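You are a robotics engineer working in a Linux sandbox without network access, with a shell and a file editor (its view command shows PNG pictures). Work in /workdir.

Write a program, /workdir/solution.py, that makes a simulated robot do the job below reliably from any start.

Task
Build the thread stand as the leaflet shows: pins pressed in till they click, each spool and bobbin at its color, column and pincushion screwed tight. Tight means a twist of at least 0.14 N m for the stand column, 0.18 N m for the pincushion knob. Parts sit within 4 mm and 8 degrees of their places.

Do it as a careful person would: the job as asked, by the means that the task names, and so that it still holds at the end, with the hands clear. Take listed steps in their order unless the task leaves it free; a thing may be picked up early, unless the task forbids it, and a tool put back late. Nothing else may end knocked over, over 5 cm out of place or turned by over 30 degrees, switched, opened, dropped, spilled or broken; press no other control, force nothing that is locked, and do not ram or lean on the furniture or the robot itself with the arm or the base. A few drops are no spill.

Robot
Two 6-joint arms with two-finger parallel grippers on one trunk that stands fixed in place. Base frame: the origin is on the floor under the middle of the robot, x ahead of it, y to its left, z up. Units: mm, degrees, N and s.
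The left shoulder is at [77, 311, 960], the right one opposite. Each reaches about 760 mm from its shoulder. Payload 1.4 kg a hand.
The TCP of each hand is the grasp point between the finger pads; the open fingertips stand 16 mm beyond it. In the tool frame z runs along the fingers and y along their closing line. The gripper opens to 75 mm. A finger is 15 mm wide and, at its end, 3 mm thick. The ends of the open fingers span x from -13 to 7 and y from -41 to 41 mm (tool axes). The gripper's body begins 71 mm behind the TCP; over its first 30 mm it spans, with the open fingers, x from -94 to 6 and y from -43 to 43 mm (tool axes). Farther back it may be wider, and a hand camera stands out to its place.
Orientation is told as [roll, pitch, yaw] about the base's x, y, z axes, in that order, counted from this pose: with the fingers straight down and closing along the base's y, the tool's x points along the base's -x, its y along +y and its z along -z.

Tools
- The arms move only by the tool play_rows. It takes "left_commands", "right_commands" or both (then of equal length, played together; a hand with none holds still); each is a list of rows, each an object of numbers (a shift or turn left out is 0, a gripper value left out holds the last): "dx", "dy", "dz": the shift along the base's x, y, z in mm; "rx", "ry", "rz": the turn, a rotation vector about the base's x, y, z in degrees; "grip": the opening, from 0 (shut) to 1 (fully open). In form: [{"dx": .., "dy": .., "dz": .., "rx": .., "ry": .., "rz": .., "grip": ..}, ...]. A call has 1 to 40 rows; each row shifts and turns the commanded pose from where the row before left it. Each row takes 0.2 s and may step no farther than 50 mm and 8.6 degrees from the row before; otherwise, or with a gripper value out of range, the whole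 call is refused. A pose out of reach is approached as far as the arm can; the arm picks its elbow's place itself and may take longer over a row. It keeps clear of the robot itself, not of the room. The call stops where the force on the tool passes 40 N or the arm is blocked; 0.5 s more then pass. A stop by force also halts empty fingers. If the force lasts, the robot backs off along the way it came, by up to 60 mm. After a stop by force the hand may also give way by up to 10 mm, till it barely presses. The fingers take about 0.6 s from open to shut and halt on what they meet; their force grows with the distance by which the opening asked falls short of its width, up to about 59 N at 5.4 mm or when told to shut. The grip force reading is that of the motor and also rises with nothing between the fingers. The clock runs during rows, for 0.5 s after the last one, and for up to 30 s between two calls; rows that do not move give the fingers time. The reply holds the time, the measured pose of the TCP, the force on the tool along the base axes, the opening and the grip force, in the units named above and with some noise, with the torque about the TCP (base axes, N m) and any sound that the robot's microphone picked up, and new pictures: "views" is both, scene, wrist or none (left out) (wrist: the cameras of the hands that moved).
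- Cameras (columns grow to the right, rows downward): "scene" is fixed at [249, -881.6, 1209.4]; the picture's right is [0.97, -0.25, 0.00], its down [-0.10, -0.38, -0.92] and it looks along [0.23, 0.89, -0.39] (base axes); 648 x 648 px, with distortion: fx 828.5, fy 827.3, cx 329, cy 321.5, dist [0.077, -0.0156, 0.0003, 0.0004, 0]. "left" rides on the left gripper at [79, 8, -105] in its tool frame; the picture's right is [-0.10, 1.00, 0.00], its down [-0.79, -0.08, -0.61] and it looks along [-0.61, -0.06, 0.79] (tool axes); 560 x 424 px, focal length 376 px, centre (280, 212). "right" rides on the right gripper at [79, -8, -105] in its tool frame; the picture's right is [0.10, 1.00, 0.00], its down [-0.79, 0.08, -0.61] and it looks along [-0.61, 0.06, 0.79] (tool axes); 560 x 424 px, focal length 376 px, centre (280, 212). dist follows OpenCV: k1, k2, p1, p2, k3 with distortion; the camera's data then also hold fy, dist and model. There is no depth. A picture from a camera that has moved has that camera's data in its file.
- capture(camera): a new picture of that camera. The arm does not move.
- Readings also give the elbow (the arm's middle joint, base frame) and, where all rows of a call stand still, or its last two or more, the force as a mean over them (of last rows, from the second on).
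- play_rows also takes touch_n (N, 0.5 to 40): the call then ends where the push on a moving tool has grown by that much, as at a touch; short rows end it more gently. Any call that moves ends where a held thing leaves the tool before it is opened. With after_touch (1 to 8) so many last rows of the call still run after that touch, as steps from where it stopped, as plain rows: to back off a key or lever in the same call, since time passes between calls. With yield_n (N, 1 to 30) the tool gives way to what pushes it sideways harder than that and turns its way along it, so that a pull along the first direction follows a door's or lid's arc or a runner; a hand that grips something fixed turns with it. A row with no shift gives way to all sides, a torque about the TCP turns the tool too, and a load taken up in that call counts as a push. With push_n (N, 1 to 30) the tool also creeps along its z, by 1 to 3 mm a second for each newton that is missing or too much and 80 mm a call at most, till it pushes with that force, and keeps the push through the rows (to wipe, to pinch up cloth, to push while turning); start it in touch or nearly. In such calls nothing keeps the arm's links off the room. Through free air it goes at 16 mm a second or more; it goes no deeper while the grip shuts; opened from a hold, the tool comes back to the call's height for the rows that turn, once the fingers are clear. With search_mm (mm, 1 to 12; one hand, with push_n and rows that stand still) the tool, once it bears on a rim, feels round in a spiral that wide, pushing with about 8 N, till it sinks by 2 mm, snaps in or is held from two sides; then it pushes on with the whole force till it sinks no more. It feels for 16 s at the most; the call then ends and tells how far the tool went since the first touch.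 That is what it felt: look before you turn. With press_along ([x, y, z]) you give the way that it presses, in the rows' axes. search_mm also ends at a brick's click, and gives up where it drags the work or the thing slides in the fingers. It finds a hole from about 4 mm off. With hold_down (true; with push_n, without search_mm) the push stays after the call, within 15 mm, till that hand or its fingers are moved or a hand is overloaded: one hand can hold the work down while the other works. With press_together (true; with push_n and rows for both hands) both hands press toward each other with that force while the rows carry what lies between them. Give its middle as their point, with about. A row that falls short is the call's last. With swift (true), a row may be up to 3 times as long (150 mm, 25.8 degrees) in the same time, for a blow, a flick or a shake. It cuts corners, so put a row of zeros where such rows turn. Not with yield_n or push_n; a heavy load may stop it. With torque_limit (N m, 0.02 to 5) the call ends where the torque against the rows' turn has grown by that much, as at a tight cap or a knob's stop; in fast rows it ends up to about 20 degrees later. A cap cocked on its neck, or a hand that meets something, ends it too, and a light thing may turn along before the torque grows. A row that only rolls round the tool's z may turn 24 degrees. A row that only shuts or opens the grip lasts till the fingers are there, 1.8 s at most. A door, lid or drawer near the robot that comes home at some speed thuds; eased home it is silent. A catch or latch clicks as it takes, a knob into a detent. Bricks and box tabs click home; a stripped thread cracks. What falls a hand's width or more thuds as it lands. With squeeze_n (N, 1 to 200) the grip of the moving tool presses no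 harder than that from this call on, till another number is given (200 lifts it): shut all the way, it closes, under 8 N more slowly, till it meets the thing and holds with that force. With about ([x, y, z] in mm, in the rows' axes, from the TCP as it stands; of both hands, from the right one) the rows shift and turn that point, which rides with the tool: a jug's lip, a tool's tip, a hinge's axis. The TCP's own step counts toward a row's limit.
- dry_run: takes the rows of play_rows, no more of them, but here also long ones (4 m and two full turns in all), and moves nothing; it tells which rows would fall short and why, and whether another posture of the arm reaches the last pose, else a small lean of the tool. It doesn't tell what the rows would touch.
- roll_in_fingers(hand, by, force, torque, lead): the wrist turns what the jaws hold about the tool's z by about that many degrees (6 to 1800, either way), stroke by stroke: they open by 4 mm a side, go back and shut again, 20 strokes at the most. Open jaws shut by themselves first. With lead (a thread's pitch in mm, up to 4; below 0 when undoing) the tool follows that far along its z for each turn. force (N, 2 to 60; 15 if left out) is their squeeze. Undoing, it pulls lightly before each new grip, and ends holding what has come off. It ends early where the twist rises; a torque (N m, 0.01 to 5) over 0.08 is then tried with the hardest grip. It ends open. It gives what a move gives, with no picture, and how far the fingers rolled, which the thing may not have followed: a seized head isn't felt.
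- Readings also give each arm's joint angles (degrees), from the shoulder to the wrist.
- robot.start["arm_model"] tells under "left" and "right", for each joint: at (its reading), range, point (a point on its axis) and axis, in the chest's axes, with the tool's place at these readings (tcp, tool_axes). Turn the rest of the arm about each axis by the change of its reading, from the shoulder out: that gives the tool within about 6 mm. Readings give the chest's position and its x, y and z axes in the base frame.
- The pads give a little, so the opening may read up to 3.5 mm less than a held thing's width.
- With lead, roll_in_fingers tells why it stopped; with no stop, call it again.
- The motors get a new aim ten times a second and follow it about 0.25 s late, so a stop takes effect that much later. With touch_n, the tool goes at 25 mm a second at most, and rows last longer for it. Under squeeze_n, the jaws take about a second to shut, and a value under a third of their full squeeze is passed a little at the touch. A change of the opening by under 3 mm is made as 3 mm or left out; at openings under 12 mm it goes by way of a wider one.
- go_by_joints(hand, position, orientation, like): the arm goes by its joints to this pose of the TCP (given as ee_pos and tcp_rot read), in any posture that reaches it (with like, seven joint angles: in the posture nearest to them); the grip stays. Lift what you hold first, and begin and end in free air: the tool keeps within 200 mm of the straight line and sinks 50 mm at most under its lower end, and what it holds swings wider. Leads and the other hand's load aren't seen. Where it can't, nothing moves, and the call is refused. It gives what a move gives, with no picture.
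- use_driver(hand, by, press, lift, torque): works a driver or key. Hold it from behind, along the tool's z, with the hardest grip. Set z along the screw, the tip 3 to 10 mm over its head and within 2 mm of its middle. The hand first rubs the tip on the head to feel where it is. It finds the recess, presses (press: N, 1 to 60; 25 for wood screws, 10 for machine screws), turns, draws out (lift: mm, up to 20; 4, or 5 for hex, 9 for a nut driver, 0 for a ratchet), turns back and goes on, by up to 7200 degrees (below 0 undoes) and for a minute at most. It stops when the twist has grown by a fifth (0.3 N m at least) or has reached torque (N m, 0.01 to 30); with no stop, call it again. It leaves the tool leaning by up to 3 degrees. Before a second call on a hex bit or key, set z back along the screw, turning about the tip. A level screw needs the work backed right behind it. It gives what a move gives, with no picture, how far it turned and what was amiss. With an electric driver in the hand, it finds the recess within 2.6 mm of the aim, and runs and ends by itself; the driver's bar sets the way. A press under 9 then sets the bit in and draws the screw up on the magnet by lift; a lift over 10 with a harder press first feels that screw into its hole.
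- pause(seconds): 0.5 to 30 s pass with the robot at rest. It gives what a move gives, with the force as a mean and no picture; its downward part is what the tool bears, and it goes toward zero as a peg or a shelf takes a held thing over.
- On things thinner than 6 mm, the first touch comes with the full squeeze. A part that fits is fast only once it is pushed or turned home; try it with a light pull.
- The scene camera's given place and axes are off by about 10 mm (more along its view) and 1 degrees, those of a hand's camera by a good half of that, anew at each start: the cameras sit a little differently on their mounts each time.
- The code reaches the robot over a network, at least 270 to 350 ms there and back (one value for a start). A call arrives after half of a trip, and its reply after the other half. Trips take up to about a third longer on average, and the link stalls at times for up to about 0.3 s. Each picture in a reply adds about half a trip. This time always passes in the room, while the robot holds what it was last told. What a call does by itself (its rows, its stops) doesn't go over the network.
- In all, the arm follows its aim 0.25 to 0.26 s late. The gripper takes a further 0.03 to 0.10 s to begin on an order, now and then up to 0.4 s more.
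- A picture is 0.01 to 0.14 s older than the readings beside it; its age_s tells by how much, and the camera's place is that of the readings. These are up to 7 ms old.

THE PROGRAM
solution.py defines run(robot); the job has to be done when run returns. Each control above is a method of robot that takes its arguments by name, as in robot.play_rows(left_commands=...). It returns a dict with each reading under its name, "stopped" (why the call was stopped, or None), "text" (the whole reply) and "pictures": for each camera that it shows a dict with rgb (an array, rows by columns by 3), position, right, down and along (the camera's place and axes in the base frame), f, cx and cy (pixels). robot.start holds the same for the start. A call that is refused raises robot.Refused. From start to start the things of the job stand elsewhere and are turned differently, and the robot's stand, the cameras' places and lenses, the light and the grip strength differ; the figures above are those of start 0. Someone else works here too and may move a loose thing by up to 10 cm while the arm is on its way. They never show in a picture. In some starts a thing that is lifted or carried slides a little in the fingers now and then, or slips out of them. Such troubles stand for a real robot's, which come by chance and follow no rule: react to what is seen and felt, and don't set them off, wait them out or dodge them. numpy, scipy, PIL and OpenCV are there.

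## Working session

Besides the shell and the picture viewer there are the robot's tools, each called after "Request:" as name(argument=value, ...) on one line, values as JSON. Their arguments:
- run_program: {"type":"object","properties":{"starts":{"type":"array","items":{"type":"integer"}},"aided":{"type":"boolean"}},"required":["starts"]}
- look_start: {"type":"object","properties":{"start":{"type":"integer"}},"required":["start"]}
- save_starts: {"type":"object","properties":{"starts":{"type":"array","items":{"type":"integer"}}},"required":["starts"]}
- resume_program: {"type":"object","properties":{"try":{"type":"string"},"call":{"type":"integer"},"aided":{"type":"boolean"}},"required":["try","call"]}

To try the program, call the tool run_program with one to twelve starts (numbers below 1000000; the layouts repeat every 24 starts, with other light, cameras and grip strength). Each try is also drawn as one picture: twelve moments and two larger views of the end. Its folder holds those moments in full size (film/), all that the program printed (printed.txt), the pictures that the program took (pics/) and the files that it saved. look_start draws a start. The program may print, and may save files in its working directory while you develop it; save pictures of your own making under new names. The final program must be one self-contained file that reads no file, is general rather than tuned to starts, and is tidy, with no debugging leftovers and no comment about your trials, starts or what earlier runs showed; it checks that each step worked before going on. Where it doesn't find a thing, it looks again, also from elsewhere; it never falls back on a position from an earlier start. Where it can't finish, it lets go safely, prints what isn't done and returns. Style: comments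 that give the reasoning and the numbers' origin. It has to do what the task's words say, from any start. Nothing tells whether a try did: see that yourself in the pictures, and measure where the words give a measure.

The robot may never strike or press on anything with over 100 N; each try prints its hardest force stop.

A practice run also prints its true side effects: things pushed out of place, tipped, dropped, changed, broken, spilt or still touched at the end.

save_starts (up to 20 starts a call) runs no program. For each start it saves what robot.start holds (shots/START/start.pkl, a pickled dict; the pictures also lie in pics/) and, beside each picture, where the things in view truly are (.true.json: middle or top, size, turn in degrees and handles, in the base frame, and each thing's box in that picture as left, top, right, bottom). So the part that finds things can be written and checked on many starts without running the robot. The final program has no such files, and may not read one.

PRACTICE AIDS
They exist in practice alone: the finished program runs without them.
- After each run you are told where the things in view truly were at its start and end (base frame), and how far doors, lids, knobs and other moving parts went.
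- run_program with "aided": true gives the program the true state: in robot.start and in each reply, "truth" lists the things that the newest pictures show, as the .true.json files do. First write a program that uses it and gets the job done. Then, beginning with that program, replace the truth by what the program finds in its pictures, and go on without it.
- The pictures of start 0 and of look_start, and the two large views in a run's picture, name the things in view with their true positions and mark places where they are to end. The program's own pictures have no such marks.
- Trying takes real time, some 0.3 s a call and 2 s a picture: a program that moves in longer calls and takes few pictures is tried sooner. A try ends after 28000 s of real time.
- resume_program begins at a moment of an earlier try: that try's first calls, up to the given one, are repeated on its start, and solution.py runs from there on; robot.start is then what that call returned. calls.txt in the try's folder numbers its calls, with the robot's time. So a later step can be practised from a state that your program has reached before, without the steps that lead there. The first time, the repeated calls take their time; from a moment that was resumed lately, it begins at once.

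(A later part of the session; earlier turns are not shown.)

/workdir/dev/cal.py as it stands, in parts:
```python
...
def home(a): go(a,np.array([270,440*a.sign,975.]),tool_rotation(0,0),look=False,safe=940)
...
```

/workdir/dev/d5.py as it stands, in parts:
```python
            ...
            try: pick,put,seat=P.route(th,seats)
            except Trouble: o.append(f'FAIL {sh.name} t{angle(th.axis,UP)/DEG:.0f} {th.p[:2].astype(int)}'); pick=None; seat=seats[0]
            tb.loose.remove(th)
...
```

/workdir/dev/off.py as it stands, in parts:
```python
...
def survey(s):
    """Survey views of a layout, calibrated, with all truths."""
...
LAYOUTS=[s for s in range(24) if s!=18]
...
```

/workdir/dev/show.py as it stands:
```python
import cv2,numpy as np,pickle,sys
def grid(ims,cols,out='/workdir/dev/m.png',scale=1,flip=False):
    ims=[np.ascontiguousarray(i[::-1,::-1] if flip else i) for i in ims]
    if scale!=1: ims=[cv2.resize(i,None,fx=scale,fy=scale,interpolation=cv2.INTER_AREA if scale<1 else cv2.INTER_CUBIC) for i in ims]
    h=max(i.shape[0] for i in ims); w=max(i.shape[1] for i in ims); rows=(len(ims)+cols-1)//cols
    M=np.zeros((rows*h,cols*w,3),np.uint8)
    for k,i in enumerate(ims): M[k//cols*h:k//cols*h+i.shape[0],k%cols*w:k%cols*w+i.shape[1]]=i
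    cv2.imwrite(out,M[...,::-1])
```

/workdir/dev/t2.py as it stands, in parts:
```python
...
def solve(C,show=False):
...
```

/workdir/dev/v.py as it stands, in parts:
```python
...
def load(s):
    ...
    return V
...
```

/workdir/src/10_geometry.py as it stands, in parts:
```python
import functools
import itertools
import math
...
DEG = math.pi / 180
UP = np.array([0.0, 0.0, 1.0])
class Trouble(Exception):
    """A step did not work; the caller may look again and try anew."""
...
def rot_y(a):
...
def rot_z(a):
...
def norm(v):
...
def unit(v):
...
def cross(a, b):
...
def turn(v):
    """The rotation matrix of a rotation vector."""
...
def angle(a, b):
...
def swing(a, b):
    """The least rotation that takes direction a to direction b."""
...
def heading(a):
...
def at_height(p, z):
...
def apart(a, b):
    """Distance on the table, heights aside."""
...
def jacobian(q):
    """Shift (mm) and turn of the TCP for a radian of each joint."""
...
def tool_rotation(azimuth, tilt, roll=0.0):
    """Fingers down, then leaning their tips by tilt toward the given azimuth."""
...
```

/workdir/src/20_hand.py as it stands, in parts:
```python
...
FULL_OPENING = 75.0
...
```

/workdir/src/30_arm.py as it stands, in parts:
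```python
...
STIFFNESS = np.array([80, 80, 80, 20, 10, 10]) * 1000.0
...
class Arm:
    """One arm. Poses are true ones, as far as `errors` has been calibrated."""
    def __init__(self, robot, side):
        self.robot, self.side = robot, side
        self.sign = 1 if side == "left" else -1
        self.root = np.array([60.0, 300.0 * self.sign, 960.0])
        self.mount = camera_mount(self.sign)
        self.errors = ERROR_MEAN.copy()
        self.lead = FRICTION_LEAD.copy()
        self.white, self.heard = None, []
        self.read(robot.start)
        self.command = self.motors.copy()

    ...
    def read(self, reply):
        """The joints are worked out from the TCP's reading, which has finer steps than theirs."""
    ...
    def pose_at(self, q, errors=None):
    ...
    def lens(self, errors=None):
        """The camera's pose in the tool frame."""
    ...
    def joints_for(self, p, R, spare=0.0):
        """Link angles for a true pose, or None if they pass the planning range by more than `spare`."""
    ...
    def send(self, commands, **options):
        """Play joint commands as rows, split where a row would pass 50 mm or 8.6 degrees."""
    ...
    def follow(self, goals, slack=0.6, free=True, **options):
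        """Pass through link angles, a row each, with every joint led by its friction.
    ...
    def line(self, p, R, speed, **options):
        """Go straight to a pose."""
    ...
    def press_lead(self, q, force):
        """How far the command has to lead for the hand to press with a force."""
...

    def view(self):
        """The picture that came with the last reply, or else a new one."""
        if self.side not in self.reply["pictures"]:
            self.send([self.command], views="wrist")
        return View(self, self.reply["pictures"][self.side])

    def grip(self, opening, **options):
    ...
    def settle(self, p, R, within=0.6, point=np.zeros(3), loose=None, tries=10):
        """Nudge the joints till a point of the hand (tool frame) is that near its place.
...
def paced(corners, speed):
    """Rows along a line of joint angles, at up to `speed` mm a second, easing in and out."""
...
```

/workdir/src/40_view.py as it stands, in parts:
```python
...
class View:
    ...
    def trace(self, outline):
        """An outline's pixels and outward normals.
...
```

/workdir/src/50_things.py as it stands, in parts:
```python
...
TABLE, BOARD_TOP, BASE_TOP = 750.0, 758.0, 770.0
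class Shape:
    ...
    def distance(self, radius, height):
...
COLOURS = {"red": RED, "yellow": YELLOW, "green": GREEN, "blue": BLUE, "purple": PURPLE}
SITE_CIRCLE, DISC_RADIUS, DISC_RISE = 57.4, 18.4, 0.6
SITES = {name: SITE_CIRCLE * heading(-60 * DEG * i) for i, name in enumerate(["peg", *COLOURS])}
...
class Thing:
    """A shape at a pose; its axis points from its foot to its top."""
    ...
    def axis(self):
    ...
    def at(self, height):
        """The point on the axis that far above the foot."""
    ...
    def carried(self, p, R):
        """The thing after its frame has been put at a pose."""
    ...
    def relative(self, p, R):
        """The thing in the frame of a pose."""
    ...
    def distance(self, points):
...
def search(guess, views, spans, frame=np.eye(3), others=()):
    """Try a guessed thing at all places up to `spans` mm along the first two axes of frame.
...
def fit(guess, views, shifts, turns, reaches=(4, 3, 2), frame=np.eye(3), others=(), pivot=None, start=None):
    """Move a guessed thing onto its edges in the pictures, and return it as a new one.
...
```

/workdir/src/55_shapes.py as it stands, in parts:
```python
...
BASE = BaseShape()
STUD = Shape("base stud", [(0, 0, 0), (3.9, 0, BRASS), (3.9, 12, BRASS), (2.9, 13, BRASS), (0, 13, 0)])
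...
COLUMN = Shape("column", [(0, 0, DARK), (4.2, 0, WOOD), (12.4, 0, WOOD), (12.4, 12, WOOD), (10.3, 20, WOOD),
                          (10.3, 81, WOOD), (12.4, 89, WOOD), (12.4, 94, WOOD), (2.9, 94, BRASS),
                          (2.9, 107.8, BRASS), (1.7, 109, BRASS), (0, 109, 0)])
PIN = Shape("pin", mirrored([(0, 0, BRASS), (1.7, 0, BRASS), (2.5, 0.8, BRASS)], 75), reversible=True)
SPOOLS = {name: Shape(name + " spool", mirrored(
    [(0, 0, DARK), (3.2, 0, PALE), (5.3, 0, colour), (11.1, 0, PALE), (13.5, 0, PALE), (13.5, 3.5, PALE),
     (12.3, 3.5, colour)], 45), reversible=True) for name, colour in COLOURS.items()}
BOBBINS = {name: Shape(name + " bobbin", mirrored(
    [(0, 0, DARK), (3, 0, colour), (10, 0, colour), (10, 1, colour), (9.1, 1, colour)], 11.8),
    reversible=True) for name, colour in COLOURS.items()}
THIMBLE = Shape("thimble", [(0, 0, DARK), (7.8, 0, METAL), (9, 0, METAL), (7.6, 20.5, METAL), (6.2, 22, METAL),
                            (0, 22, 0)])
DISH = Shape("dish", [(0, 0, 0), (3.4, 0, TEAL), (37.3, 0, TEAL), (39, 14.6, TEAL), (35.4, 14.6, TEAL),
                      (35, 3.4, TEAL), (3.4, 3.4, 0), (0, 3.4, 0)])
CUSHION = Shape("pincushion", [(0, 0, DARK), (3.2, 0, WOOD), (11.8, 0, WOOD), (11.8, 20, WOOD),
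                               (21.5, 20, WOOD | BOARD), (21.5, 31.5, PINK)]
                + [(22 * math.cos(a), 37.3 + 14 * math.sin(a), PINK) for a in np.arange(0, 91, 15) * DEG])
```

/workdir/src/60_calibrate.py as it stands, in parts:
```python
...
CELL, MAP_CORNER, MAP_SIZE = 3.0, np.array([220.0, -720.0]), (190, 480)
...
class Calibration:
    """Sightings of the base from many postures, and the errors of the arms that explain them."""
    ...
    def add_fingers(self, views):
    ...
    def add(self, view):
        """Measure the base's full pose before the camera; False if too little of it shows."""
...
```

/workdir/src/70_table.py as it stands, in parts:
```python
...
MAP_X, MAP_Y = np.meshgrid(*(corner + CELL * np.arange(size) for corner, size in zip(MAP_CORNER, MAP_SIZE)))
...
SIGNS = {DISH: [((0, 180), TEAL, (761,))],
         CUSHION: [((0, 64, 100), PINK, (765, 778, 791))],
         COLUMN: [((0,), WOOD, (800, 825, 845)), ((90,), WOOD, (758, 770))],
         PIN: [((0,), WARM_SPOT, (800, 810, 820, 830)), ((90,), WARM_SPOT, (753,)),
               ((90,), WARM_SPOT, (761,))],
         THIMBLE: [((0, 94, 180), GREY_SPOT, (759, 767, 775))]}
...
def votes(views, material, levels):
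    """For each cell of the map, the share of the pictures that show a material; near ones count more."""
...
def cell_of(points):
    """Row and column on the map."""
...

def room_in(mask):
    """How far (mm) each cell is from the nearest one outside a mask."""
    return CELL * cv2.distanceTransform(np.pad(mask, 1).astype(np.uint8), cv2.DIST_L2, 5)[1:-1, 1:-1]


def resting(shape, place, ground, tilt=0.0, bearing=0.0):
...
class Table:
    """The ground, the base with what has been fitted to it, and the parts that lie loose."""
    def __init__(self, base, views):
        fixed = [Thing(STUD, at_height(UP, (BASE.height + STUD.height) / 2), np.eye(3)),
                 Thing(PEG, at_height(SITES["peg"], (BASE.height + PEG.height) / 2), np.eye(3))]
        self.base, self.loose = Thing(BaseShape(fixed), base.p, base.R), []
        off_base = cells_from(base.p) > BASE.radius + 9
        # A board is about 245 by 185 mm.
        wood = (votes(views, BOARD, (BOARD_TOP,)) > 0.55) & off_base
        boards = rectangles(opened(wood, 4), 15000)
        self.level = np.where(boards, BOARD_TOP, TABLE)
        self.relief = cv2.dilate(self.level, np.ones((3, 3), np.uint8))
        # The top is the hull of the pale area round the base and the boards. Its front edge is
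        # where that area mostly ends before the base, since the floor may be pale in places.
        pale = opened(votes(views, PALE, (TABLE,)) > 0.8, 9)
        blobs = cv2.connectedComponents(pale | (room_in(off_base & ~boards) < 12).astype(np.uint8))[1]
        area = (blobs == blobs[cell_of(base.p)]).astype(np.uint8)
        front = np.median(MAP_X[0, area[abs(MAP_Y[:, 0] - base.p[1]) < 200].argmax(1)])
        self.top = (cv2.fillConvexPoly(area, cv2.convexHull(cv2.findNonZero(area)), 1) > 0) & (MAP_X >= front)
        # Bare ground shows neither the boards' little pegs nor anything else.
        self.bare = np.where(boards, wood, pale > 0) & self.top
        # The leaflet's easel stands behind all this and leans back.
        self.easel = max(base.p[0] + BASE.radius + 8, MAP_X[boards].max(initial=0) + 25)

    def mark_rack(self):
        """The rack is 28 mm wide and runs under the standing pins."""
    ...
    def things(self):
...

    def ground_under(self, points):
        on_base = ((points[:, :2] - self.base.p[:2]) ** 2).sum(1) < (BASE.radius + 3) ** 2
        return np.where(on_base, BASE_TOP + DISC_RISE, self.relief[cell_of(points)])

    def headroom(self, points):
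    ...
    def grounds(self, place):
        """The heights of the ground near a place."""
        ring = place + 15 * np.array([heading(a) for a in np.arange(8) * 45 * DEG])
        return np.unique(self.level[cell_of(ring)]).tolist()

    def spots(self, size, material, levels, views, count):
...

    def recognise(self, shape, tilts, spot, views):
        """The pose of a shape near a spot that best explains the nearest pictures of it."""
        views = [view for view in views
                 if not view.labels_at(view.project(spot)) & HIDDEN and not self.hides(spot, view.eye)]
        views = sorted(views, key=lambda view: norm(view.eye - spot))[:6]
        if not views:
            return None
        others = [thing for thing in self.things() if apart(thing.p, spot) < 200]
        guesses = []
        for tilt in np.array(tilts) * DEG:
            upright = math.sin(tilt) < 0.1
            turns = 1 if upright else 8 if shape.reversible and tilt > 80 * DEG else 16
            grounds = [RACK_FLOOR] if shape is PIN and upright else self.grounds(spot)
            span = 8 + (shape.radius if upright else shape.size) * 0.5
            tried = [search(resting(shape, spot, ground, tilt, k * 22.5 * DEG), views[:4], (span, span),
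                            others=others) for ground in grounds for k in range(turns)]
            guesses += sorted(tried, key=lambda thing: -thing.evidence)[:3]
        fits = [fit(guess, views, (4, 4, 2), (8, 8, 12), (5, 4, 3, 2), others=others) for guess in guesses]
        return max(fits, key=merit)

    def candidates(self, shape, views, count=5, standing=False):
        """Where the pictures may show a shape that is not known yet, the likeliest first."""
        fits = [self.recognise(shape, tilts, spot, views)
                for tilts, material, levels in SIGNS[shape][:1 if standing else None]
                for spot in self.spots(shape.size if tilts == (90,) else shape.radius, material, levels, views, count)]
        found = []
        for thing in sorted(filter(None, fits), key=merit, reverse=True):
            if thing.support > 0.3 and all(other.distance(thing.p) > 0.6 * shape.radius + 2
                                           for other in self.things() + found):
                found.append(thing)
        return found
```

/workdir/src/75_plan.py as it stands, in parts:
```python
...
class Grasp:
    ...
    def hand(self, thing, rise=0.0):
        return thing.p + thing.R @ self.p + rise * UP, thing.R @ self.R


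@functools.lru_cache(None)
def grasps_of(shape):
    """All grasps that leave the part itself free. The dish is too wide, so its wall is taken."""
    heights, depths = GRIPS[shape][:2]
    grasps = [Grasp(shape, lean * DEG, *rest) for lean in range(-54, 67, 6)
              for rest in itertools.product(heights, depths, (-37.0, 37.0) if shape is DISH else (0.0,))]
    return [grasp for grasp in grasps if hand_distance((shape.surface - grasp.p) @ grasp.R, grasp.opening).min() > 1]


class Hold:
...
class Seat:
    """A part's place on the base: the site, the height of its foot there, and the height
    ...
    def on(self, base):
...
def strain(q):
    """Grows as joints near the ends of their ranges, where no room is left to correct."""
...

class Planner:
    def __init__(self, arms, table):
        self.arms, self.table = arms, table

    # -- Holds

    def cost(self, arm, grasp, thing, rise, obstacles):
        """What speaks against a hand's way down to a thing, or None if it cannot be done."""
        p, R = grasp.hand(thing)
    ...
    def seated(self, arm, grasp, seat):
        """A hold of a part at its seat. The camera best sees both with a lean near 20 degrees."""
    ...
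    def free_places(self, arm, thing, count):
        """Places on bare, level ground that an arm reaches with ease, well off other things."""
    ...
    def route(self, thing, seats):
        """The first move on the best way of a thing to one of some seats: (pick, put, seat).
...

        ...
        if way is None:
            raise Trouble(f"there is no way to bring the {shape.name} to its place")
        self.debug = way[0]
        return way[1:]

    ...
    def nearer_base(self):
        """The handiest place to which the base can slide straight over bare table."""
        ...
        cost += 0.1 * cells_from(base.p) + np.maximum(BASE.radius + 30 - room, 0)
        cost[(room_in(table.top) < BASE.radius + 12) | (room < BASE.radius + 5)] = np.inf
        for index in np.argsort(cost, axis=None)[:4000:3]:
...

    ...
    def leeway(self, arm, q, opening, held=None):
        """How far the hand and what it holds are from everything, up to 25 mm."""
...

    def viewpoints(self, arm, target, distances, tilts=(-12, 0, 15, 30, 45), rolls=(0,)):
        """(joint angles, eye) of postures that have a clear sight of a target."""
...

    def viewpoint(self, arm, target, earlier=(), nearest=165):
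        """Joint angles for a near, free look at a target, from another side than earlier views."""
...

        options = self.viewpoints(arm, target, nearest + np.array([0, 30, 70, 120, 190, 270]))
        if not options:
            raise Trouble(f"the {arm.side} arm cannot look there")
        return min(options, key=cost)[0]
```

```bash
cd /workdir && python - <<'E'
import re
f='src/70_table.py'; s=open(f).read()
s=s.replace('''def room_in(mask):
    """How far (mm) each cell is from the nearest one outside a mask."""
    return CELL * cv2.distanceTransform(np.pad(mask, 1).astype(np.uint8), cv2.DIST_L2, 5)[1:-1, 1:-1]
''','''def room_in(mask):
    """How far (mm) each cell is from the nearest one outside a mask."""
    return CELL * cv2.distanceTransform(mask.astype(np.uint8), cv2.DIST_L2, 5).clip(0, 1000)
''')
s=s.replace('''self.top = (cv2.fillConvexPoly(area, cv2.convexHull(cv2.findNonZero(area)), 1) > 0) & (MAP_X >= front)''','''self.top = (cv2.fillConvexPoly(area, cv2.convexHull(cv2.findNonZero(area)), 1) > 0) & (MAP_X > front)''')
open(f,'w').write(s)
E
cat > dev/d7.py <<'E'
from off import *
ims=[]
for s in eval(sys.argv[1]):
    arms,views,base,T=survey(s); v=votes(views,PALE,(TABLE,)); tb=Table(base,views)
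    im=np.dstack([v*255]*3).astype(np.uint8); e=cv2.morphologyEx(tb.top.astype(np.uint8),cv2.MORPH_GRADIENT,np.ones((2,2),np.uint8))>0;  im[(v>.8)&~e]=(120,220,120); im[tb.level>750]//=2; im[e]=(255,0,0)
    ims.append(im.transpose(1,0,2)[::-1,::-1]); print(s,MAP_X[tb.top].min(),MAP_X[tb.level>750].min(),int(base.p[0]-82),end='; ')
grid(ims,3,scale=1)
E
cd dev && python d7.py '[0,1,2,3,4,5,9,12,15,20,21,23]'
```

```text
0 340.0 397.0 437; 1 313.0 355.0 419; 2 253.0 313.0 425; 3 271.0 316.0 455; 4 238.0 307.0 411; 5 343.0 400.0 542; 9 283.0 358.0 495; 12 301.0 346.0 512; 15 358.0 415.0 545; 20 298.0 364.0 411; 21 256.0 316.0 416; 23 253.0 280.0 428; 
```

View /workdir/dev/m.png

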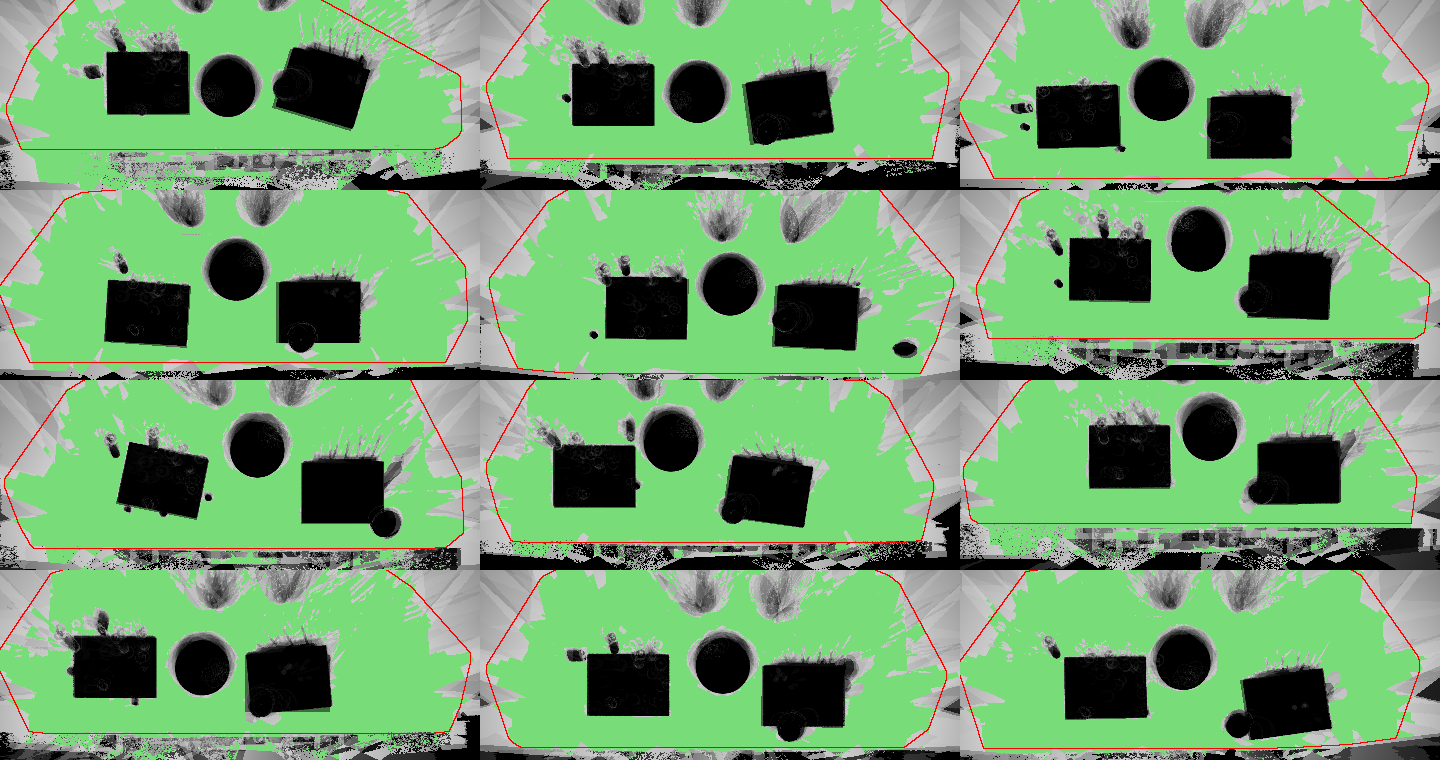

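```bash
cd /workdir && python - <<'E'
f='src/30_arm.py'; s=open(f).read()
s=s.replace('''        self.white, self.heard = None, []
''','''        # `held` is the part between the fingers, in the tool frame.
        self.white, self.held, self.heard = None, None, []
''')
s=s.replace('''    def view(self):
        """The picture''','''    def relax(self):
        """Stop pressing: bring the command back within the joints' friction."""
        middle = self.lead.mean(0)
        lead = np.clip(self.command - self.motors, *(middle + 0.6 * (self.lead - middle)))
        self.send([(self.command + self.motors + lead) / 2, self.motors + lead])

    def sink(self, way, force):
        """Lower the hand `way` mm, or till it bears on something with about that force.

        The shoulder does it alone, since it is the one joint that starts without a jerk.
        """
        lever = -jacobian(self.q)[2, 1]
        goal, most, extra = self.pose()[0][2] - way, force * lever / STIFFNESS[1], 0.0
        for _ in range(10):
            height, command = self.pose()[0][2], self.command.copy()
            if height < goal + 0.7:
                return
            step = min((height - goal) / lever + extra, most)
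            command[1] = self.motors[1] + self.lead[1, 1] + step
            self.send([command - [0, step * share, 0, 0, 0, 0] for share in (0.7, 0.35, 0, 0)])
            if height - self.pose()[0][2] < 0.5:
                if step == most:
                    return
                extra += 0.35 * DEG

    def view(self):
        """The picture''')
open(f,'w').write(s)

f='src/70_table.py'; s=open(f).read()
s=s.replace('''        ring = place + 15 * np.array([heading(a) for a in np.arange(8) * 45 * DEG])
        return np.unique(self.level[cell_of(ring)]).tolist()
''','''        ring = place + 15 * np.array([heading(a) for a in np.arange(8) * 45 * DEG])
        return np.unique(np.where(self.on_base(ring), BASE_TOP, self.level[cell_of(ring)])).tolist()
''')
s=s.replace('''    def ground_under(self, points):
        on_base = ((points[:, :2] - self.base.p[:2]) ** 2).sum(1) < (BASE.radius + 3) ** 2
        return np.where(on_base, BASE_TOP + DISC_RISE, self.relief[cell_of(points)])
''','''    def on_base(self, points):
        return ((points[:, :2] - self.base.p[:2]) ** 2).sum(1) < (BASE.radius + 3) ** 2

    def ground_under(self, points):
        return np.where(self.on_base(points), BASE_TOP + DISC_RISE, self.relief[cell_of(points)])
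''')
open(f,'w').write(s)

f='src/75_plan.py'; s=open(f).read()
s=s.replace('''        return thing.p + thing.R @ self.p + rise * UP, thing.R @ self.R
''','''        return thing.p + thing.R @ self.p + rise * UP, thing.R @ self.R

    def part(self, shape):
        """The part in the tool frame."""
        return Thing(shape, -self.p @ self.R, self.R.T)

    def as_seen(self, held):
        """This grasp as it has turned out, from the part's pose in the tool frame."""
        grasp = copy.copy(self)
        grasp.p, grasp.R = -held.p @ held.R, held.R.T
        return grasp
''')
s=s.replace("        self.debug = way[0]\n","")
s=s.replace("room_in(table.top) < BASE.radius + 12","room_in(table.top) < BASE.radius + 25")
open(f,'w').write(s)
f='src/10_geometry.py'; s=open(f).read()
s=s.replace("import functools\n","import copy\nimport functools\n")
open(f,'w').write(s)
E
cat > src/80_look.py <<'E'


# ---------------------------------------------------------------------------
# Looking
# ---------------------------------------------------------------------------

# Poses of the left hand (x, y, z, azimuth, tilt), mirrored for the right one. They pass well
# over the tallest loose part, and together they see that half of the table from all sides.
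HOME = (270, 440, 975, 0, 0)
OVERVIEWS = [(280, 400, 980, -30, 15), (400, 400, 920, 60, 15), (400, 300, 980, 60, 15),
             (340, 300, 980, 30, 15), (460, 200, 920, -30, 15), (280, 200, 980, 30, 15),
             (280, 100, 980, 30, 15), (230, 100, 980, 0, 15)]
# The order of the search: what is easily told comes first and is not mistaken for the rest.
PARTS = [DISH, COLUMN, CUSHION, *SPOOLS.values(), *BOBBINS.values(), *[PIN] * len(COLOURS), THIMBLE]


def posture(arm, x, y, z, azimuth, tilt):
    return arm.joints_for(np.array([x, y * arm.sign, z], float),
                          tool_rotation(azimuth * arm.sign * DEG, tilt * DEG), spare=4 * DEG)


class Eyes:
    """Moves the hands' cameras about and keeps the table's model true."""

    def __init__(self, robot):
        self.arms = [Arm(robot, side) for side in ("left", "right")]
        self.table = self.planner = None

    # -- Getting about. One arm works at a time, and the other waits at home.

    def travel(self, arm, goal, **options):
        if goal is None:
            raise Trouble(f"the {arm.side} arm does not reach that far")
        way = self.planner.way(arm, goal, arm.held) if self.planner else [arm.q, goal]
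        arm.follow(paced(way, 170 if arm.held else 250), **options)

    def park(self, arm):
        if abs(arm.q - posture(arm, *HOME)).max() > 6 * DEG:
            self.travel(arm, posture(arm, *HOME))

    def go(self, arm, goal):
        """Bring an arm to a posture and return what it sees from there."""
        for other in self.arms:
            if other is not arm:
                self.park(other)
        self.travel(arm, goal, views="wrist")
        return arm.view()

    def nearest_arm(self, place):
        return min(self.arms, key=lambda arm: apart(arm.root, place))

    def look_at(self, arm, target, count, nearest=165):
        views = []
        for _ in range(count):
            views.append(self.go(arm, self.planner.viewpoint(arm, target, views, nearest)))
        return views

    def overview(self, arm):
        goals = [posture(arm, *pose) for pose in OVERVIEWS]
        return [self.go(arm, goal) for goal in goals
                if goal is not None and (not self.planner or self.planner.leeway(arm, goal, arm.opening) > 22)]

    # -- The first survey

    def survey(self):
        """Calibrate the arms on the base, then map the table and the parts on it."""
        calibration, views = Calibration(self.arms), []
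        for arm in self.arms:
            self.park(arm)
        for arm in self.arms:
            arm.grip(FULL_OPENING)
            seen = self.overview(arm)
            calibration.add_fingers(seen)
            views += seen
        calibration.solve()
        for view in views:
            view.place()
            calibration.add(view)
        for arm in self.arms * 3:
            if sum(view.arm is arm for view, *_ in calibration.sightings) < 6 or len(views) < 28:
                calibration.solve()
                views += self.circle_base(arm, calibration, views)
        # A sound fit leaves less than the noise that was allowed for.
        if len(calibration.sightings) < 10 or calibration.solve() > 2.5:
            raise Trouble("the arms could not be calibrated on the base")
        for view in views:
            view.place()
        self.table = Table(calibration.base, views)
        self.planner = Planner(self.arms, self.table)
        for shape in dict.fromkeys(PARTS):
            count = PARTS.count(shape)
            self.table.loose += self.table.candidates(shape, views, count + 5, standing=True)[:count]
        self.table.mark_rack()

    def circle_base(self, arm, calibration, views):
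        """Six looks at the base in postures as unlike as can be, which tells the joints' errors apart."""
        rough = calibration.base or next(filter(None, map(spot_base, views)), None)
        if rough is None:
            raise Trouble("the base is nowhere to be seen")
        target, options = at_height(rough.p, BASE_TOP), []
        for distances in aims(arm, target, range(260, 460, 30), range(-45, 46, 15), (0, 15, 30, 45),
                              (-45, -20, 0, 20, 45)):
            options += [(q, eye) for q, eye in distances if min(arm.pose_at(q)[0][2], eye[2] - 10) > 905][:1]
        used = [view.motors for view in views if view.arm is arm and norm(view.eye - target) < 470] + [arm.q]
        goals, seen = [], []
        for _ in range(min(6, len(options))):
            goals.append(max(options, key=lambda option: min(norm(option[0] - q) for q in used + goals)
                             / norm(option[1] - target))[0])
        while goals:
            seen.append(self.go(arm, goals.pop(int(np.argmin([norm(q - arm.q) for q in goals])))))
            calibration.add(seen[-1])
        return seen

    # -- Keeping track of the base and the parts

    def sight_base(self, view):
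        """The base's pose as this very picture shows it, which the table's model then follows."""
        base, others = self.table.base, list(self.table.loose)
        if view.arm.held:
            others.append(view.arm.held.carried(*view.tool))
        others = [thing for thing in others if apart(thing.p, base.p) < 200]

        def fitted(guess):
            return fit(guess, [view], (4, 4, 1.5), (0.4, 0.4, 5), (6, 4, 3, 2), others=others)

        seen = fitted(search(base, [view], (7, 7), others=others))
        if seen.support < 0.55:
            # It has been turned or moved.
            tried = [search(Thing(base.shape, rough.p, rot_z(yaw * DEG)), [view], (22, 22), others=others)
                     for rough in filter(None, (base, spot_base(view))) for yaw in range(0, 360, 8)]
            seen = max([seen, *map(fitted, sorted(tried, key=lambda thing: -thing.evidence)[:4])], key=merit)
        if seen.support < 0.42 or seen.evidence < 40:
            raise Trouble("the base is not where it was")
        self.table.base = Thing(base.shape, at_height(seen.p, base.p[2]), rot_z(math.atan2(*seen.R[1::-1, 0])))
        return seen

    def find_base(self):
        for arm, nearest in itertools.product(sorted(self.arms, key=lambda arm: not arm.held), (280, 380)):
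            try:
                return self.sight_base(self.look_at(arm, at_height(self.table.base.p, BASE_TOP), 1, nearest)[0])
            except Trouble:
                continue
        raise Trouble("the base was lost from sight")

    def refit(self, thing, views):
        """A resting part after new looks at it; its support tells whether it is still there."""
        others = [other for other in self.table.things() if apart(other.p, thing.p) < 200
                  and (other.shape is not thing.shape or apart(other.p, thing.p) > 4)]
        start = search(thing, views, (6, 6), others=others)
        return fit(thing, views, (3, 3, 0.7), (0.7, 0.7, 4), others=others, start=start)

    def inspect(self, guess):
        """Look at a supposed part from two sides. Returns it, or None, and the pictures."""
        table, shape = self.table, guess.shape
        views = self.look_at(self.nearest_arm(guess.p), guess.p, 2)
        table.loose = [thing for thing in table.loose if thing is not guess]
        for index, neighbour in enumerate(table.loose):
            if apart(neighbour.p, guess.p) < 120 and (seen := self.refit(neighbour, views)).support > 0.5:
                table.loose[index] = seen if seen.evidence > 20 else neighbour
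        thing = table.recognise(shape, {tilt for tilts, *_ in SIGNS[shape] for tilt in tilts}, guess.p, views)
        if thing is None or thing.support < 0.45 or thing.evidence < 25 or table.taken(thing):
            return None, views
        # A part that nearly stands or lies flat does so exactly.
        tilt = angle(thing.axis, UP)
        flat = round(tilt / (90 * DEG)) * 90 * DEG
        if abs(tilt - flat) < 6 * DEG and (shape.reversible or flat != 90 * DEG):
            flat = 0.0 if shape.reversible and flat > 90 * DEG else flat
            thing = self.refit(Thing(shape, thing.p, rot_z(math.atan2(*thing.axis[1::-1])) @ rot_y(flat)), views)
        table.loose.append(thing)
        return thing, views

    def find(self, shape):
        """A loose part of a shape and close pictures of it. If it is not where it was, the
        search goes round that place and then over the whole table."""
        known = sorted((thing for thing in self.table.loose if thing.shape is shape),
                       key=lambda thing: apart(thing.p, self.table.base.p))

        def guesses():
            yield from known
            for place in [thing.p for thing in known[:1]] + [self.table.base.p]:
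                yield from self.table.candidates(shape, self.look_at(self.nearest_arm(place), place, 4, 270))[:2]
            views = [view for arm in self.arms for view in self.overview(arm)]
            yield from self.table.candidates(shape, views, 10)[:5]

        for guess in guesses():
            try:
                thing, views = self.inspect(guess)
            except Trouble:
                continue
            if thing:
                return thing, views
        raise Trouble(f"the {shape.name} is nowhere to be seen")
E
cat > src/85_handle.py <<'E'


# ---------------------------------------------------------------------------
# Handling: picking up, carrying, setting down
# ---------------------------------------------------------------------------

# Pins and threaded parts take the full grip (200 lifts the limit); the light ones need little.
HARD_GRIP, LIGHT_GRIP = 200, 18


def hand_for(held, R, target, rise=0.0):
    """The pose, turned as little as can be from R, that brings a held part to a target."""
    R = swing(R @ held.axis, target.axis) @ R
    return target.p + rise * UP - R @ held.p, R


class Hands(Eyes):
    def __init__(self, robot):
        super().__init__(robot)
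        self.grasp = None

    def reach(self, hold, thing, views=()):
        """Lower the open fingers round a thing, checking on the way that it is still there."""
        arm, grasp = hold.arm, hold.grasp
        arm.grip(grasp.opening)
        views = [view for view in views if view.arm is arm]
        views.append(self.go(arm, arm.joints_for(*grasp.hand(hold.thing, hold.rise))))
        spun = hold.thing
        for rise in (7, 0):
            if self.refit(spun, views[-1:]).support < 0.35:
                raise Trouble(f"the {thing.shape.name} is not where it was")
            spun = self.refit(spun, views)
            if rise:
                arm.line(*grasp.hand(spun, rise), 50, views="wrist")
                views.append(arm.view())
        arm.line(*grasp.hand(spun), 20)
        arm.settle(*grasp.hand(spun), within=1.1, point=grasp.pad, tries=6)
        return spun

    def close(self, arm, grasp, shape):
        arm.grip(0, squeeze_n=HARD_GRIP if shape in (PIN, COLUMN, CUSHION, STUD) else LIGHT_GRIP)
        # The pads give by up to 3.5 mm.
        if not max(grasp.width - 4.5, 0.8) < arm.opening < grasp.width + 2.5:
            arm.grip(grasp.opening)
            raise Trouble(f"the fingers did not close on the {shape.name}")

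    def pick(self, hold, thing, views):
        arm, grasp = hold.arm, hold.grasp
        spun = self.reach(hold, thing, views)
        held = spun.relative(*arm.pose())
        self.close(arm, grasp, thing.shape)
        # Closing centres the part between the pads and squares it with them.
        planned = grasp.part(thing.shape)
        held.p[1] = planned.p[1]
        held.R = swing(held.axis, held.axis * [1, 0, 1]) @ held.R
        arm.held, self.grasp = held, grasp
        self.table.loose.remove(thing)
        self.last_seen = thing.p
        p, R = arm.pose()
        arm.line(p + hold.rise * UP, R, 35, free=False, views="wrist")
        self.sight_held(arm.view())

    def sight_held(self, view):
        """The held part in the tool frame, as a picture shows it.

        One picture tells little of its distance, so that stays near what was known
        before the grip. If the part has slid, it is searched for between the fingers.
        """
        arm, (p, R) = view.arm, view.tool
        guess, pivot = arm.held.carried(p, R), p + R @ self.grasp.pad
        if arm.opening < max(self.grasp.width - 6, 0.8):
            raise Trouble(f"the {guess.shape.name} has slipped out of the fingers")
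        steady = fit(guess, [view], (0.6, 0.6, 0.8), (3, 3, 2), (6, 4, 3, 2), frame=R, pivot=pivot)
        if steady.support < 0.62:
            tried = [search(guess.relative(pivot, np.eye(3)).carried(pivot, turn(R[:, 1] * tilt * DEG)),
                            [view], (14, 2), np.array([UP, R[:, 1], UP]).T) for tilt in range(-40, 41, 5)]
            slid = max((fit(start, [view], (1.5, 0.6, 1.5), (3, 5, 2), (5, 4, 3, 2), frame=R, pivot=pivot)
                        for start in sorted(tried, key=lambda thing: -thing.evidence)[:3]), key=merit)
            if slid.evidence > 1.15 * steady.evidence + 3:
                steady, arm.held = slid, slid.relative(p, R)
        if steady.support < 0.3:
            raise Trouble(f"the {guess.shape.name} does not show between the fingers")
        return steady.relative(p, R)

    def carry(self, hold):
        """Bring the held part over its destination. Returns the hand's turn there and its picture."""
        arm = hold.arm
        planned = self.grasp.part(arm.held.shape)
        if norm(arm.held.p - planned.p) > 4 or angle(arm.held.axis, planned.axis) > 6 * DEG:
            hold = self.planner.hold(arm, self.grasp.as_seen(arm.held), hold.thing, hold.rise)
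            if hold is None:
                raise Trouble(f"the {arm.held.shape.name} sits too badly in the fingers")
        p, R = hand_for(arm.held, hold.grasp.hand(hold.thing)[1], hold.thing, hold.rise)
        return hold, R, self.go(arm, arm.joints_for(p, R, spare=3 * DEG))

    def let_go(self, arm, rise):
        arm.relax()
        arm.grip(self.grasp.opening)
        arm.held = None
        self.withdraw(arm, rise)

    def withdraw(self, arm, rise):
        """Go straight up, or as far that way as the arm reaches."""
        p, R = arm.pose()
        while rise > 5 and arm.joints_for(p + rise * UP, R, spare=3 * DEG) is None:
            rise -= 5
        arm.line(p + rise * UP, R, 50, views="wrist")

    def put(self, hold):
        """Set the held part down on bare ground."""
        arm = hold.arm
        hold, R, view = self.carry(hold)
        held, rest = self.sight_held(view), hold.thing
        arm.line(*hand_for(held, R, rest, 5), 35, free=False)
        arm.sink(held.carried(*arm.pose()).p[2] - rest.p[2] + 1.5, 2.5)
        left = held.carried(*arm.pose())
        # A part that leans on its rim rights itself.
        self.table.loose.append(left if left.axis[2] < 0.7 else resting(left.shape, left.at(0), self.table.grounds(left.p)[-1]))
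        self.let_go(arm, hold.rise)

    def put_aside(self, arm):
        """Set the held part down in any way that the grasp allows."""
        grasp, thing = self.grasp.as_seen(arm.held), arm.held.carried(*arm.pose())
        for tilt, place in itertools.product((0, 90 * DEG, angle(thing.axis, UP)),
                                             self.planner.free_places(arm, thing, 4)):
            if tilt == 0 and thing.shape is PIN:
                continue
            holds = [self.planner.hold(arm, grasp, resting(thing.shape, place, place[2], tilt, bearing * DEG))
                     for bearing in range(0, 360 if tilt else 1, 45)]
            if any(holds):
                self.grasp = grasp
                return self.put(min(filter(None, holds), key=lambda hold: hold.cost))
        raise Trouble(f"there is no room to set the {thing.shape.name} down")

    def recover(self):
        """After trouble: get the hands clear and empty."""
        for arm in self.arms:
            if arm.held and arm.opening < max(self.grasp.width - 6, 0.8):
                # It has fallen, most likely not far from here.
                self.table.loose.append(resting(arm.held.shape, arm.pose()[0], TABLE))
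                arm.held = None
            for _ in range(4):
                if self.planner.leeway(arm, arm.q, arm.opening, arm.held) < 10:
                    self.withdraw(arm, 30)
            if arm.held:
                self.put_aside(arm)
E
cat > src/90_build.py <<'E'


# ---------------------------------------------------------------------------
# Building the stand
# ---------------------------------------------------------------------------

# The leaflet's steps. The pins may go into their holes in any order.
CENTRE = np.zeros(3)
STEPS = [[Seat(COLUMN, CENTRE, 770, 783)],
         [Seat(PIN, SITES[name], 760.5, 770.6) for name in COLOURS],
         *[[Seat(SPOOLS[name], SITES[name], 770.6, 835.5)] for name in COLOURS],
         *[[Seat(BOBBINS[name], SITES[name], 815.6, 835.5)] for name in COLOURS],
         [Seat(THIMBLE, SITES["peg"], 770, 784)],
         [Seat(DISH, CENTRE, 864, 879)],
         [Seat(CUSHION, CENTRE, 867.4, 879)]]
# The twist that is aimed at, over what free turning reads: about twice what the task
# asks for, since the reading is reckoned from the motors.
TWISTS = {COLUMN: 0.30, CUSHION: 0.35}
# Where a part is tried next if it bears on a rim, along and across the camera's sight (mm).
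# Holes take their parts from about 1.4 mm off, and the distance is what is least sure.
OFFSETS_TO_TRY = [(0, 0), (1.7, 0), (-1.7, 0), (0, 0), (3.2, 0), (-3.2, 0), (1, 1.5), (1, -1.5), (-1, 1.5), (-1, -1.5)]


class Builder(Hands):
    def draw_base_near(self):
        """Slide the base by its stud to where both hands can work on it from above."""
        self.find_base()
        place = self.planner.nearer_base()
        shift = place - self.table.base.p
        if norm(shift) < 25:
            return
        stud = self.table.fitted()[0]
        holds = [self.planner.hold(arm, grasp, stud) for arm in self.arms for grasp in grasps_of(STUD)]

        def cost(hold):
            p, R = hold.grasp.hand(hold.thing)
            q = hold.arm.joints_for(p + shift, R)
            return np.inf if q is None else hold.cost + strain(q) + hold.grasp.lean

        hold = min(filter(None, holds), key=cost, default=None)
        if hold is None or cost(hold) == np.inf:
            raise Trouble("the base's stud is out of reach")
        arm, self.grasp = hold.arm, hold.grasp
        arm.grip(hold.grasp.opening)
        self.sight_base(self.go(arm, arm.joints_for(*hold.grasp.hand(hold.thing, hold.rise))))
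        if apart(self.table.base.p, stud.p) > 10:
            raise Trouble("the base is not where it was")
        p, R = hold.grasp.hand(Thing(STUD, at_height(self.table.base.p, stud.p[2]), hold.thing.R))
        arm.line(p, R, 25)
        arm.settle(p, R, within=1.1, point=hold.grasp.pad, tries=6)
        self.close(arm, hold.grasp, STUD)
        try:
            arm.line(p + shift, R, 40, free=False)
        finally:
            self.table.base.p += at_height(arm.pose()[0] - p, 0)
            self.let_go(arm, 45)
        self.find_base()

    # -- Fitting a part

    def insert(self, hold, seat):
        """Start the held part into its hole or onto its spike. Returns how far it is still to sink."""
        arm, travel = hold.arm, seat.entry - seat.foot
        hold, R, view = self.carry(hold)
        if apart(seat.on(self.sight_base(view)).p, hold.thing.p) > 10:
            hold = self.planner.seated(arm, self.grasp, seat)
            if hold is None:
                raise Trouble("the base has been moved out of reach")
            hold, R, view = self.carry(hold)

        def sight(view):
            return self.sight_held(view), seat.on(self.sight_base(view))

        held, target = sight(view)
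        for along, sideways in OFFSETS_TO_TRY:
            arm.line(*hand_for(held, R, target, travel + 7), 25, free=False, views="wrist")
            held, target = sight(arm.view())
            for _ in range(3):
                p, R = hand_for(held, R, target, travel)
                p = p + along * unit(at_height(-R[:, 0], 0)) + sideways * R[:, 1]
                # The last 4 mm are left to the shoulder, which does not move straight down.
                foot, slopes = held.at(0), jacobian(arm.q)
                down = unit(slopes[:3, 1] + cross(slopes[3:, 1], R @ foot))
                start = p + 4 * down / down[2]
                if arm.settle(start, R, within=0.7, point=foot, loose=down, tries=0) < 0.7:
                    break
                arm.settle(start, R, within=0.55, point=foot, loose=down)
                held, target = sight(arm.view())
            arm.sink(held.carried(*arm.pose()).p[2] - target.p[2] - travel + 4.5, 4)
            held, target = sight(arm.view())
            left = held.carried(*arm.pose()).p[2] - target.p[2]
            if left < travel - 2.2:
                return hand_for(held, R, target), left
        raise Trouble(f"the {seat.shape.name} does not go into its place")

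    def press(self, arm, p, R):
        """Press on at a pose, harder and harder, till a click is heard."""
        q = arm.joints_for(p, R, spare=4 * DEG)
        # Push fits take up to about 25 N.
        for force in range(3, 34, 3):
            if "snap" in "".join(arm.heard):
                break
            arm.follow([q + arm.press_lead(q, -force * UP)], free=False)
        return "snap" in "".join(arm.heard)

    def mount(self, hold, seat):
        """Bring the held part home and let go of it."""
        arm, shape = hold.arm, seat.shape
        arm.heard.clear()
        (p, R), left = self.insert(hold, seat)
        if shape is PIN:
            self.press(arm, p, R)
        elif shape in TWISTS:
            arm.sink(left, 3)
        else:
            arm.line(p + 2 * UP, R, 25, free=False)
            arm.sink(arm.pose()[0][2] - p[2] + 0.5, 2)
        self.table.base.shape.parts.append(seat.part())
        self.let_go(arm, hold.rise if shape not in TWISTS else 45)

    def height_over(self, seat, view):
        """How far over its seat a picture shows a part on the base; None if it is not there."""
        target = seat.on(self.sight_base(view))
        others = [thing for thing in self.table.fitted() if thing.shape is not seat.shape or apart(thing.p, target.p) > 9]
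        highest = seat.entry - seat.foot
        start = search(target.carried(UP * highest / 2, np.eye(3)), [view], (highest / 2 + 2, 1),
                       np.array([UP, view.axes[:, 0], UP]).T, others)
        seen = fit(target, [view], (0.3, 0.3, 30), (1.5, 1.5, 1), others=others, start=start)
        return seen.p[2] - target.p[2] if seen.support > 0.35 else None

    # -- Threads

    def swing_round(self, arm, pose, axis_point, angles, push=0.0, **options):
        """Turn the hand from a pose about an upright axis, through these angles, pressing down."""
        p, R = pose
        goals = [arm.joints_for(axis_point + rot_z(a) @ (p - axis_point), rot_z(a) @ R, spare=5 * DEG) for a in angles]
        if any(q is None for q in goals):
            raise Trouble(f"the {arm.side} arm cannot turn that far")
        arm.follow([q + arm.press_lead(q, -push * UP) for q in goals], free=False, **options)
        return -arm.reply[arm.side + "_torque"][2] * np.sign(angles[-1] - angles[0])

    def screw(self, seat):
        """Turn a started part down, stroke by stroke, and tighten it.

        The base is held only by its friction on the table, so the hand presses down:
        lightly while the thread runs free, and hard for the last degrees.
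        """
        part = seat.on(self.table.base).carried(4 * UP, np.eye(3))
        hold, sweep = max((self.planner.stroke(arm, part) for arm in self.arms), key=lambda stroke: stroke[1])
        if hold is None:
            raise Trouble(f"no hand can turn the {seat.shape.name}")
        arm, grasp, self.grasp = hold.arm, hold.grasp, hold.grasp
        arm.grip(grasp.opening)
        view = self.go(arm, arm.joints_for(*grasp.hand(hold.thing, hold.rise)))
        free = []
        for stroke in range(int(3600 * DEG / sweep)):
            height = self.height_over(seat, view)
            if height is None:
                raise Trouble(f"the {seat.shape.name} is not on its stud")
            middle = seat.on(self.table.base).p + max(height, 0) * UP
            if apart(middle, part.p) > 25:
                raise Trouble("the base is not where it was")
            pose = grasp.hand(Thing(seat.shape, middle, hold.thing.R))
            arm.line(*pose, 35)
            arm.settle(*pose, within=1.5, point=grasp.pad, tries=5)
            self.close(arm, grasp, seat.shape)
            turned, tight = 0.0, False
            while turned < sweep - 1e-6 and not tight:
                step = min(sweep - turned, 44 * DEG if height > 1.5 else 22 * DEG)
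                twist = self.swing_round(arm, pose, middle, -turned - np.linspace(0, step, int(step / (7 * DEG)) + 2)[1:], 4)
                turned += step
                if free and twist > np.median(free) + 0.13 and height < 2.5:
                    for more in np.arange(6) * 3 * DEG:
                        twist = self.swing_round(arm, pose, middle, -turned - more + np.array([2, 1, 0]) * DEG, 12)
                        if tight := twist > np.median(free) + TWISTS[seat.shape]:
                            break
                    turned += more
                else:
                    free.append(twist)
            if tight:
                self.let_go(arm, 45)
                return
            arm.relax()
            arm.grip(grasp.opening)
            self.swing_round(arm, pose, middle, np.linspace(-turned, 0, int(turned / (7.5 * DEG)) + 2), views="wrist")
            view = arm.view()
        raise Trouble(f"the {seat.shape.name} does not get tight")

    # -- The job

    def fit_one(self, seats):
        """One move of a part toward one of some seats; returns the seat if it got there."""
        thing, views = self.find(seats[0].shape)
        pick, put, seat = self.planner.route(thing, seats)
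        self.pick(pick, thing, views)
        if seat is None:
            self.put(put)
        else:
            self.mount(put, seat)
            self.height_over(seat, put.arm.view())
            if seat.shape in TWISTS:
                self.screw(seat)
        return seat

    def build(self, steps=STEPS):
        for seats in steps:
            seats, tries = list(seats), 0
            while seats and tries < 7:
                tries += 1
                try:
                    if seat := self.fit_one(seats):
                        seats.remove(seat)
                        tries = 0
                except Trouble as trouble:
                    print("Trouble:", trouble)
                    self.recover()
        for arm in self.arms:
            self.park(arm)


def run(robot):
    builder = Builder(robot)
    builder.survey()
    builder.draw_base_near()
    builder.build()
E
python - <<'E'
f='/workdir/src/75_plan.py'; s=open(f).read()
a=s.index("    def viewpoints(self"); b=s.index("    def viewpoint(self, arm, target, earlier")
s=s[:a]+s[b:]
s=s.replace('''        options = self.viewpoints(arm, target, nearest + np.array([0, 30, 70, 120, 190, 270]))
        if not options:
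''','''        options = [next((option for option in distances if self.leeway(arm, option[0], arm.opening, arm.held) > 22), None)
                   for distances in aims(arm, target, nearest + np.array([0, 30, 70, 120, 190, 270]),
                                         range(-75, 76, 15), (-12, 0, 15, 30, 45), (0,))]
        if not any(options):
''').replace("return min(options, key=cost)[0]","return min(filter(None, options), key=cost)[0]")
s=s.replace('''class Planner:
''','''def aims(arm, target, distances, azimuths, tilts, rolls):
    """For each way to turn the hand (degrees), its (joint angles, eye) that see a target from these distances."""
    outward = math.atan2(*(target - arm.root)[1::-1])
    # The fingers leave the picture free between 8 and 31 degrees from the tool's z.
    ray = np.array([-math.sin(21 * DEG), 0, math.cos(21 * DEG)])
    for azimuth, tilt, roll in itertools.product(azimuths, tilts, rolls):
        R = tool_rotation(outward + azimuth * DEG, tilt * DEG, roll * DEG)
        eyes = [target - R @ ray * distance for distance in distances]
        yield [(q, eye) for eye in eyes if (q := arm.joints_for(eye - R @ arm.lens()[0], R)) is not None]


class Planner:
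''')
open(f,'w').write(s)
f='/workdir/src/70_table.py'; s=open(f).read()
s=s.replace('''    def recognise(self''','''    def taken(self, thing, others=()):
        """Whether a known thing is already where this one seems to be."""
        return any(other.distance(thing.p) < 0.6 * thing.shape.radius + 2 for other in [*self.things(), *others])

    def recognise(self''')
s=s.replace('''            if thing.support > 0.3 and all(other.distance(thing.p) > 0.6 * shape.radius + 2
                                           for other in self.things() + found):
''','''            if thing.support > 0.3 and not self.taken(thing, found):
''')
open(f,'w').write(s)
E
cd dev; cat > d8.py <<'E'
from off import *
for s in LAYOUTS:
    d=sorted(glob.glob(f'/workdir/runs/02[78]_start{s}'))[-1]; L=pickle.load(open(d+'/views.pkl','rb')); seen={}
    for i,v in enumerate(L):
        for t in v['truth']: seen.setdefault(t['name'],{}).setdefault(tuple(np.round(t['centre'])),i)
    print(s,[(n,len(p)) for n,p in seen.items() if len(p)>(5 if n in('spool pin','bobbin','embroidery spool') else 2 if 'board' in n else 1)],end='; ')
print(L[0]['truth'][0], set(t['name'] for v in L for t in v['truth']))
E
python d8.py
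```

```text
0 []; 1 []; 2 []; 3 []; 4 []; 5 []; 6 []; 7 []; 8 []; 9 []; 10 []; 11 []; 12 []; 13 []; 14 []; 15 []; 16 []; 17 []; 19 []; 20 []; 21 []; 22 []; 23 []; {'name': 'thread stand base', 'centre': [511.0, 38.0, 767.0], 'size': [164.0, 164.0, 35.0], 'yaw': 174.0, 'tilt': 0, 'foot_top_z': [750.0, 785.0]} {'spool pin', 'thimble', 'embroidery spool', 'bobbin', 'notions dish', 'thread stand base'}
```

```bash
cd /workdir && df -h . | tail -1; du -sh runs; ls runs/028_start9; ls runs/028_start9/pics | head -5; ls runs/028_start9/pics | wc -l; head -5 runs/028_start9/calls.txt; tail -2 runs/028_start9/calls.txt; du -sh runs/028_start9/*; cat runs/028_start9/pics/005_*.json | head -c 600; free -g; cat dev/show.py dev/lv.py
```

```text
/dev/vda        252G  2.5G   79G   3% /
956M	runs
calls.pkl
calls.txt
film
film.png
out.txt
pics
printed.txt
solution.py
state.pkl
views.pkl
000_left.json
000_left.png
000_right.json
000_right.png
000_scene.json
62
1 1.5 s play_rows
2 4.5 s play_rows
3 7.0 s play_rows
4 11.9 s play_rows
5 14.4 s play_rows
33 118.9 s play_rows
34 123.4 s play_rows
28K	runs/028_start9/calls.pkl
4.0K	runs/028_start9/calls.txt
2.3M	runs/028_start9/film
1.1M	runs/028_start9/film.png
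4.0K	runs/028_start9/out.txt
9.9M	runs/028_start9/pics
0	runs/028_start9/printed.txt
52K	runs/028_start9/solution.py
4.0K	runs/028_start9/state.pkl
8.8M	runs/028_start9/views.pkl
{"position": [339.9, 314.1, 1000.3], "right": [-0.8136, 0.5808, 0.0275], "down": [0.3688, 0.4789, 0.7966], "along": [0.4495, 0.6583, -0.6038], "f": 376.1, "cx": 280.0, "cy": 212.0, "age_s": 0.026}               total        used        free      shared  buff/cache   available
Mem:               3           0           3           0           0           3
Swap:              0           0           0
import cv2,numpy as np,pickle,sys
def grid(ims,cols,out='/workdir/dev/m.png',scale=1,flip=False):
    ims=[np.ascontiguousarray(i[::-1,::-1] if flip else i) for i in ims]
    if scale!=1: ims=[cv2.resize(i,None,fx=scale,fy=scale,interpolation=cv2.INTER_AREA if scale<1 else cv2.INTER_CUBIC) for i in ims]
    h=max(i.shape[0] for i in ims); w=max(i.shape[1] for i in ims); rows=(len(ims)+cols-1)//cols
    M=np.zeros((rows*h,cols*w,3),np.uint8)
    for k,i in enumerate(ims): M[k//cols*h:k//cols*h+i.shape[0],k%cols*w:k%cols*w+i.shape[1]]=i
    cv2.imwrite(out,M[...,::-1])
"""lv.py run first last [cols scale]: show logged views"""
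import sys; sys.path.insert(0,'/workdir/dev')
from show import *
L=pickle.load(open(f'/workdir/runs/{sys.argv[1]}/views.pkl','rb')); ids=eval(sys.argv[2]); ims=[]
for i in ids:
    im=cv2.imdecode(L[i]['pic']['rgb'],1)[::-1,::-1].copy(); cv2.putText(im,f"{i%len(L)} t{L[i]['t']:.0f}",(4,20),0,.7,(255,60,60),2); ims.append(im)
grid(ims,int(sys.argv[3]) if len(sys.argv)>3 else 4,scale=float(sys.argv[4]) if len(sys.argv)>4 else .6); print(len(L),'views')
```

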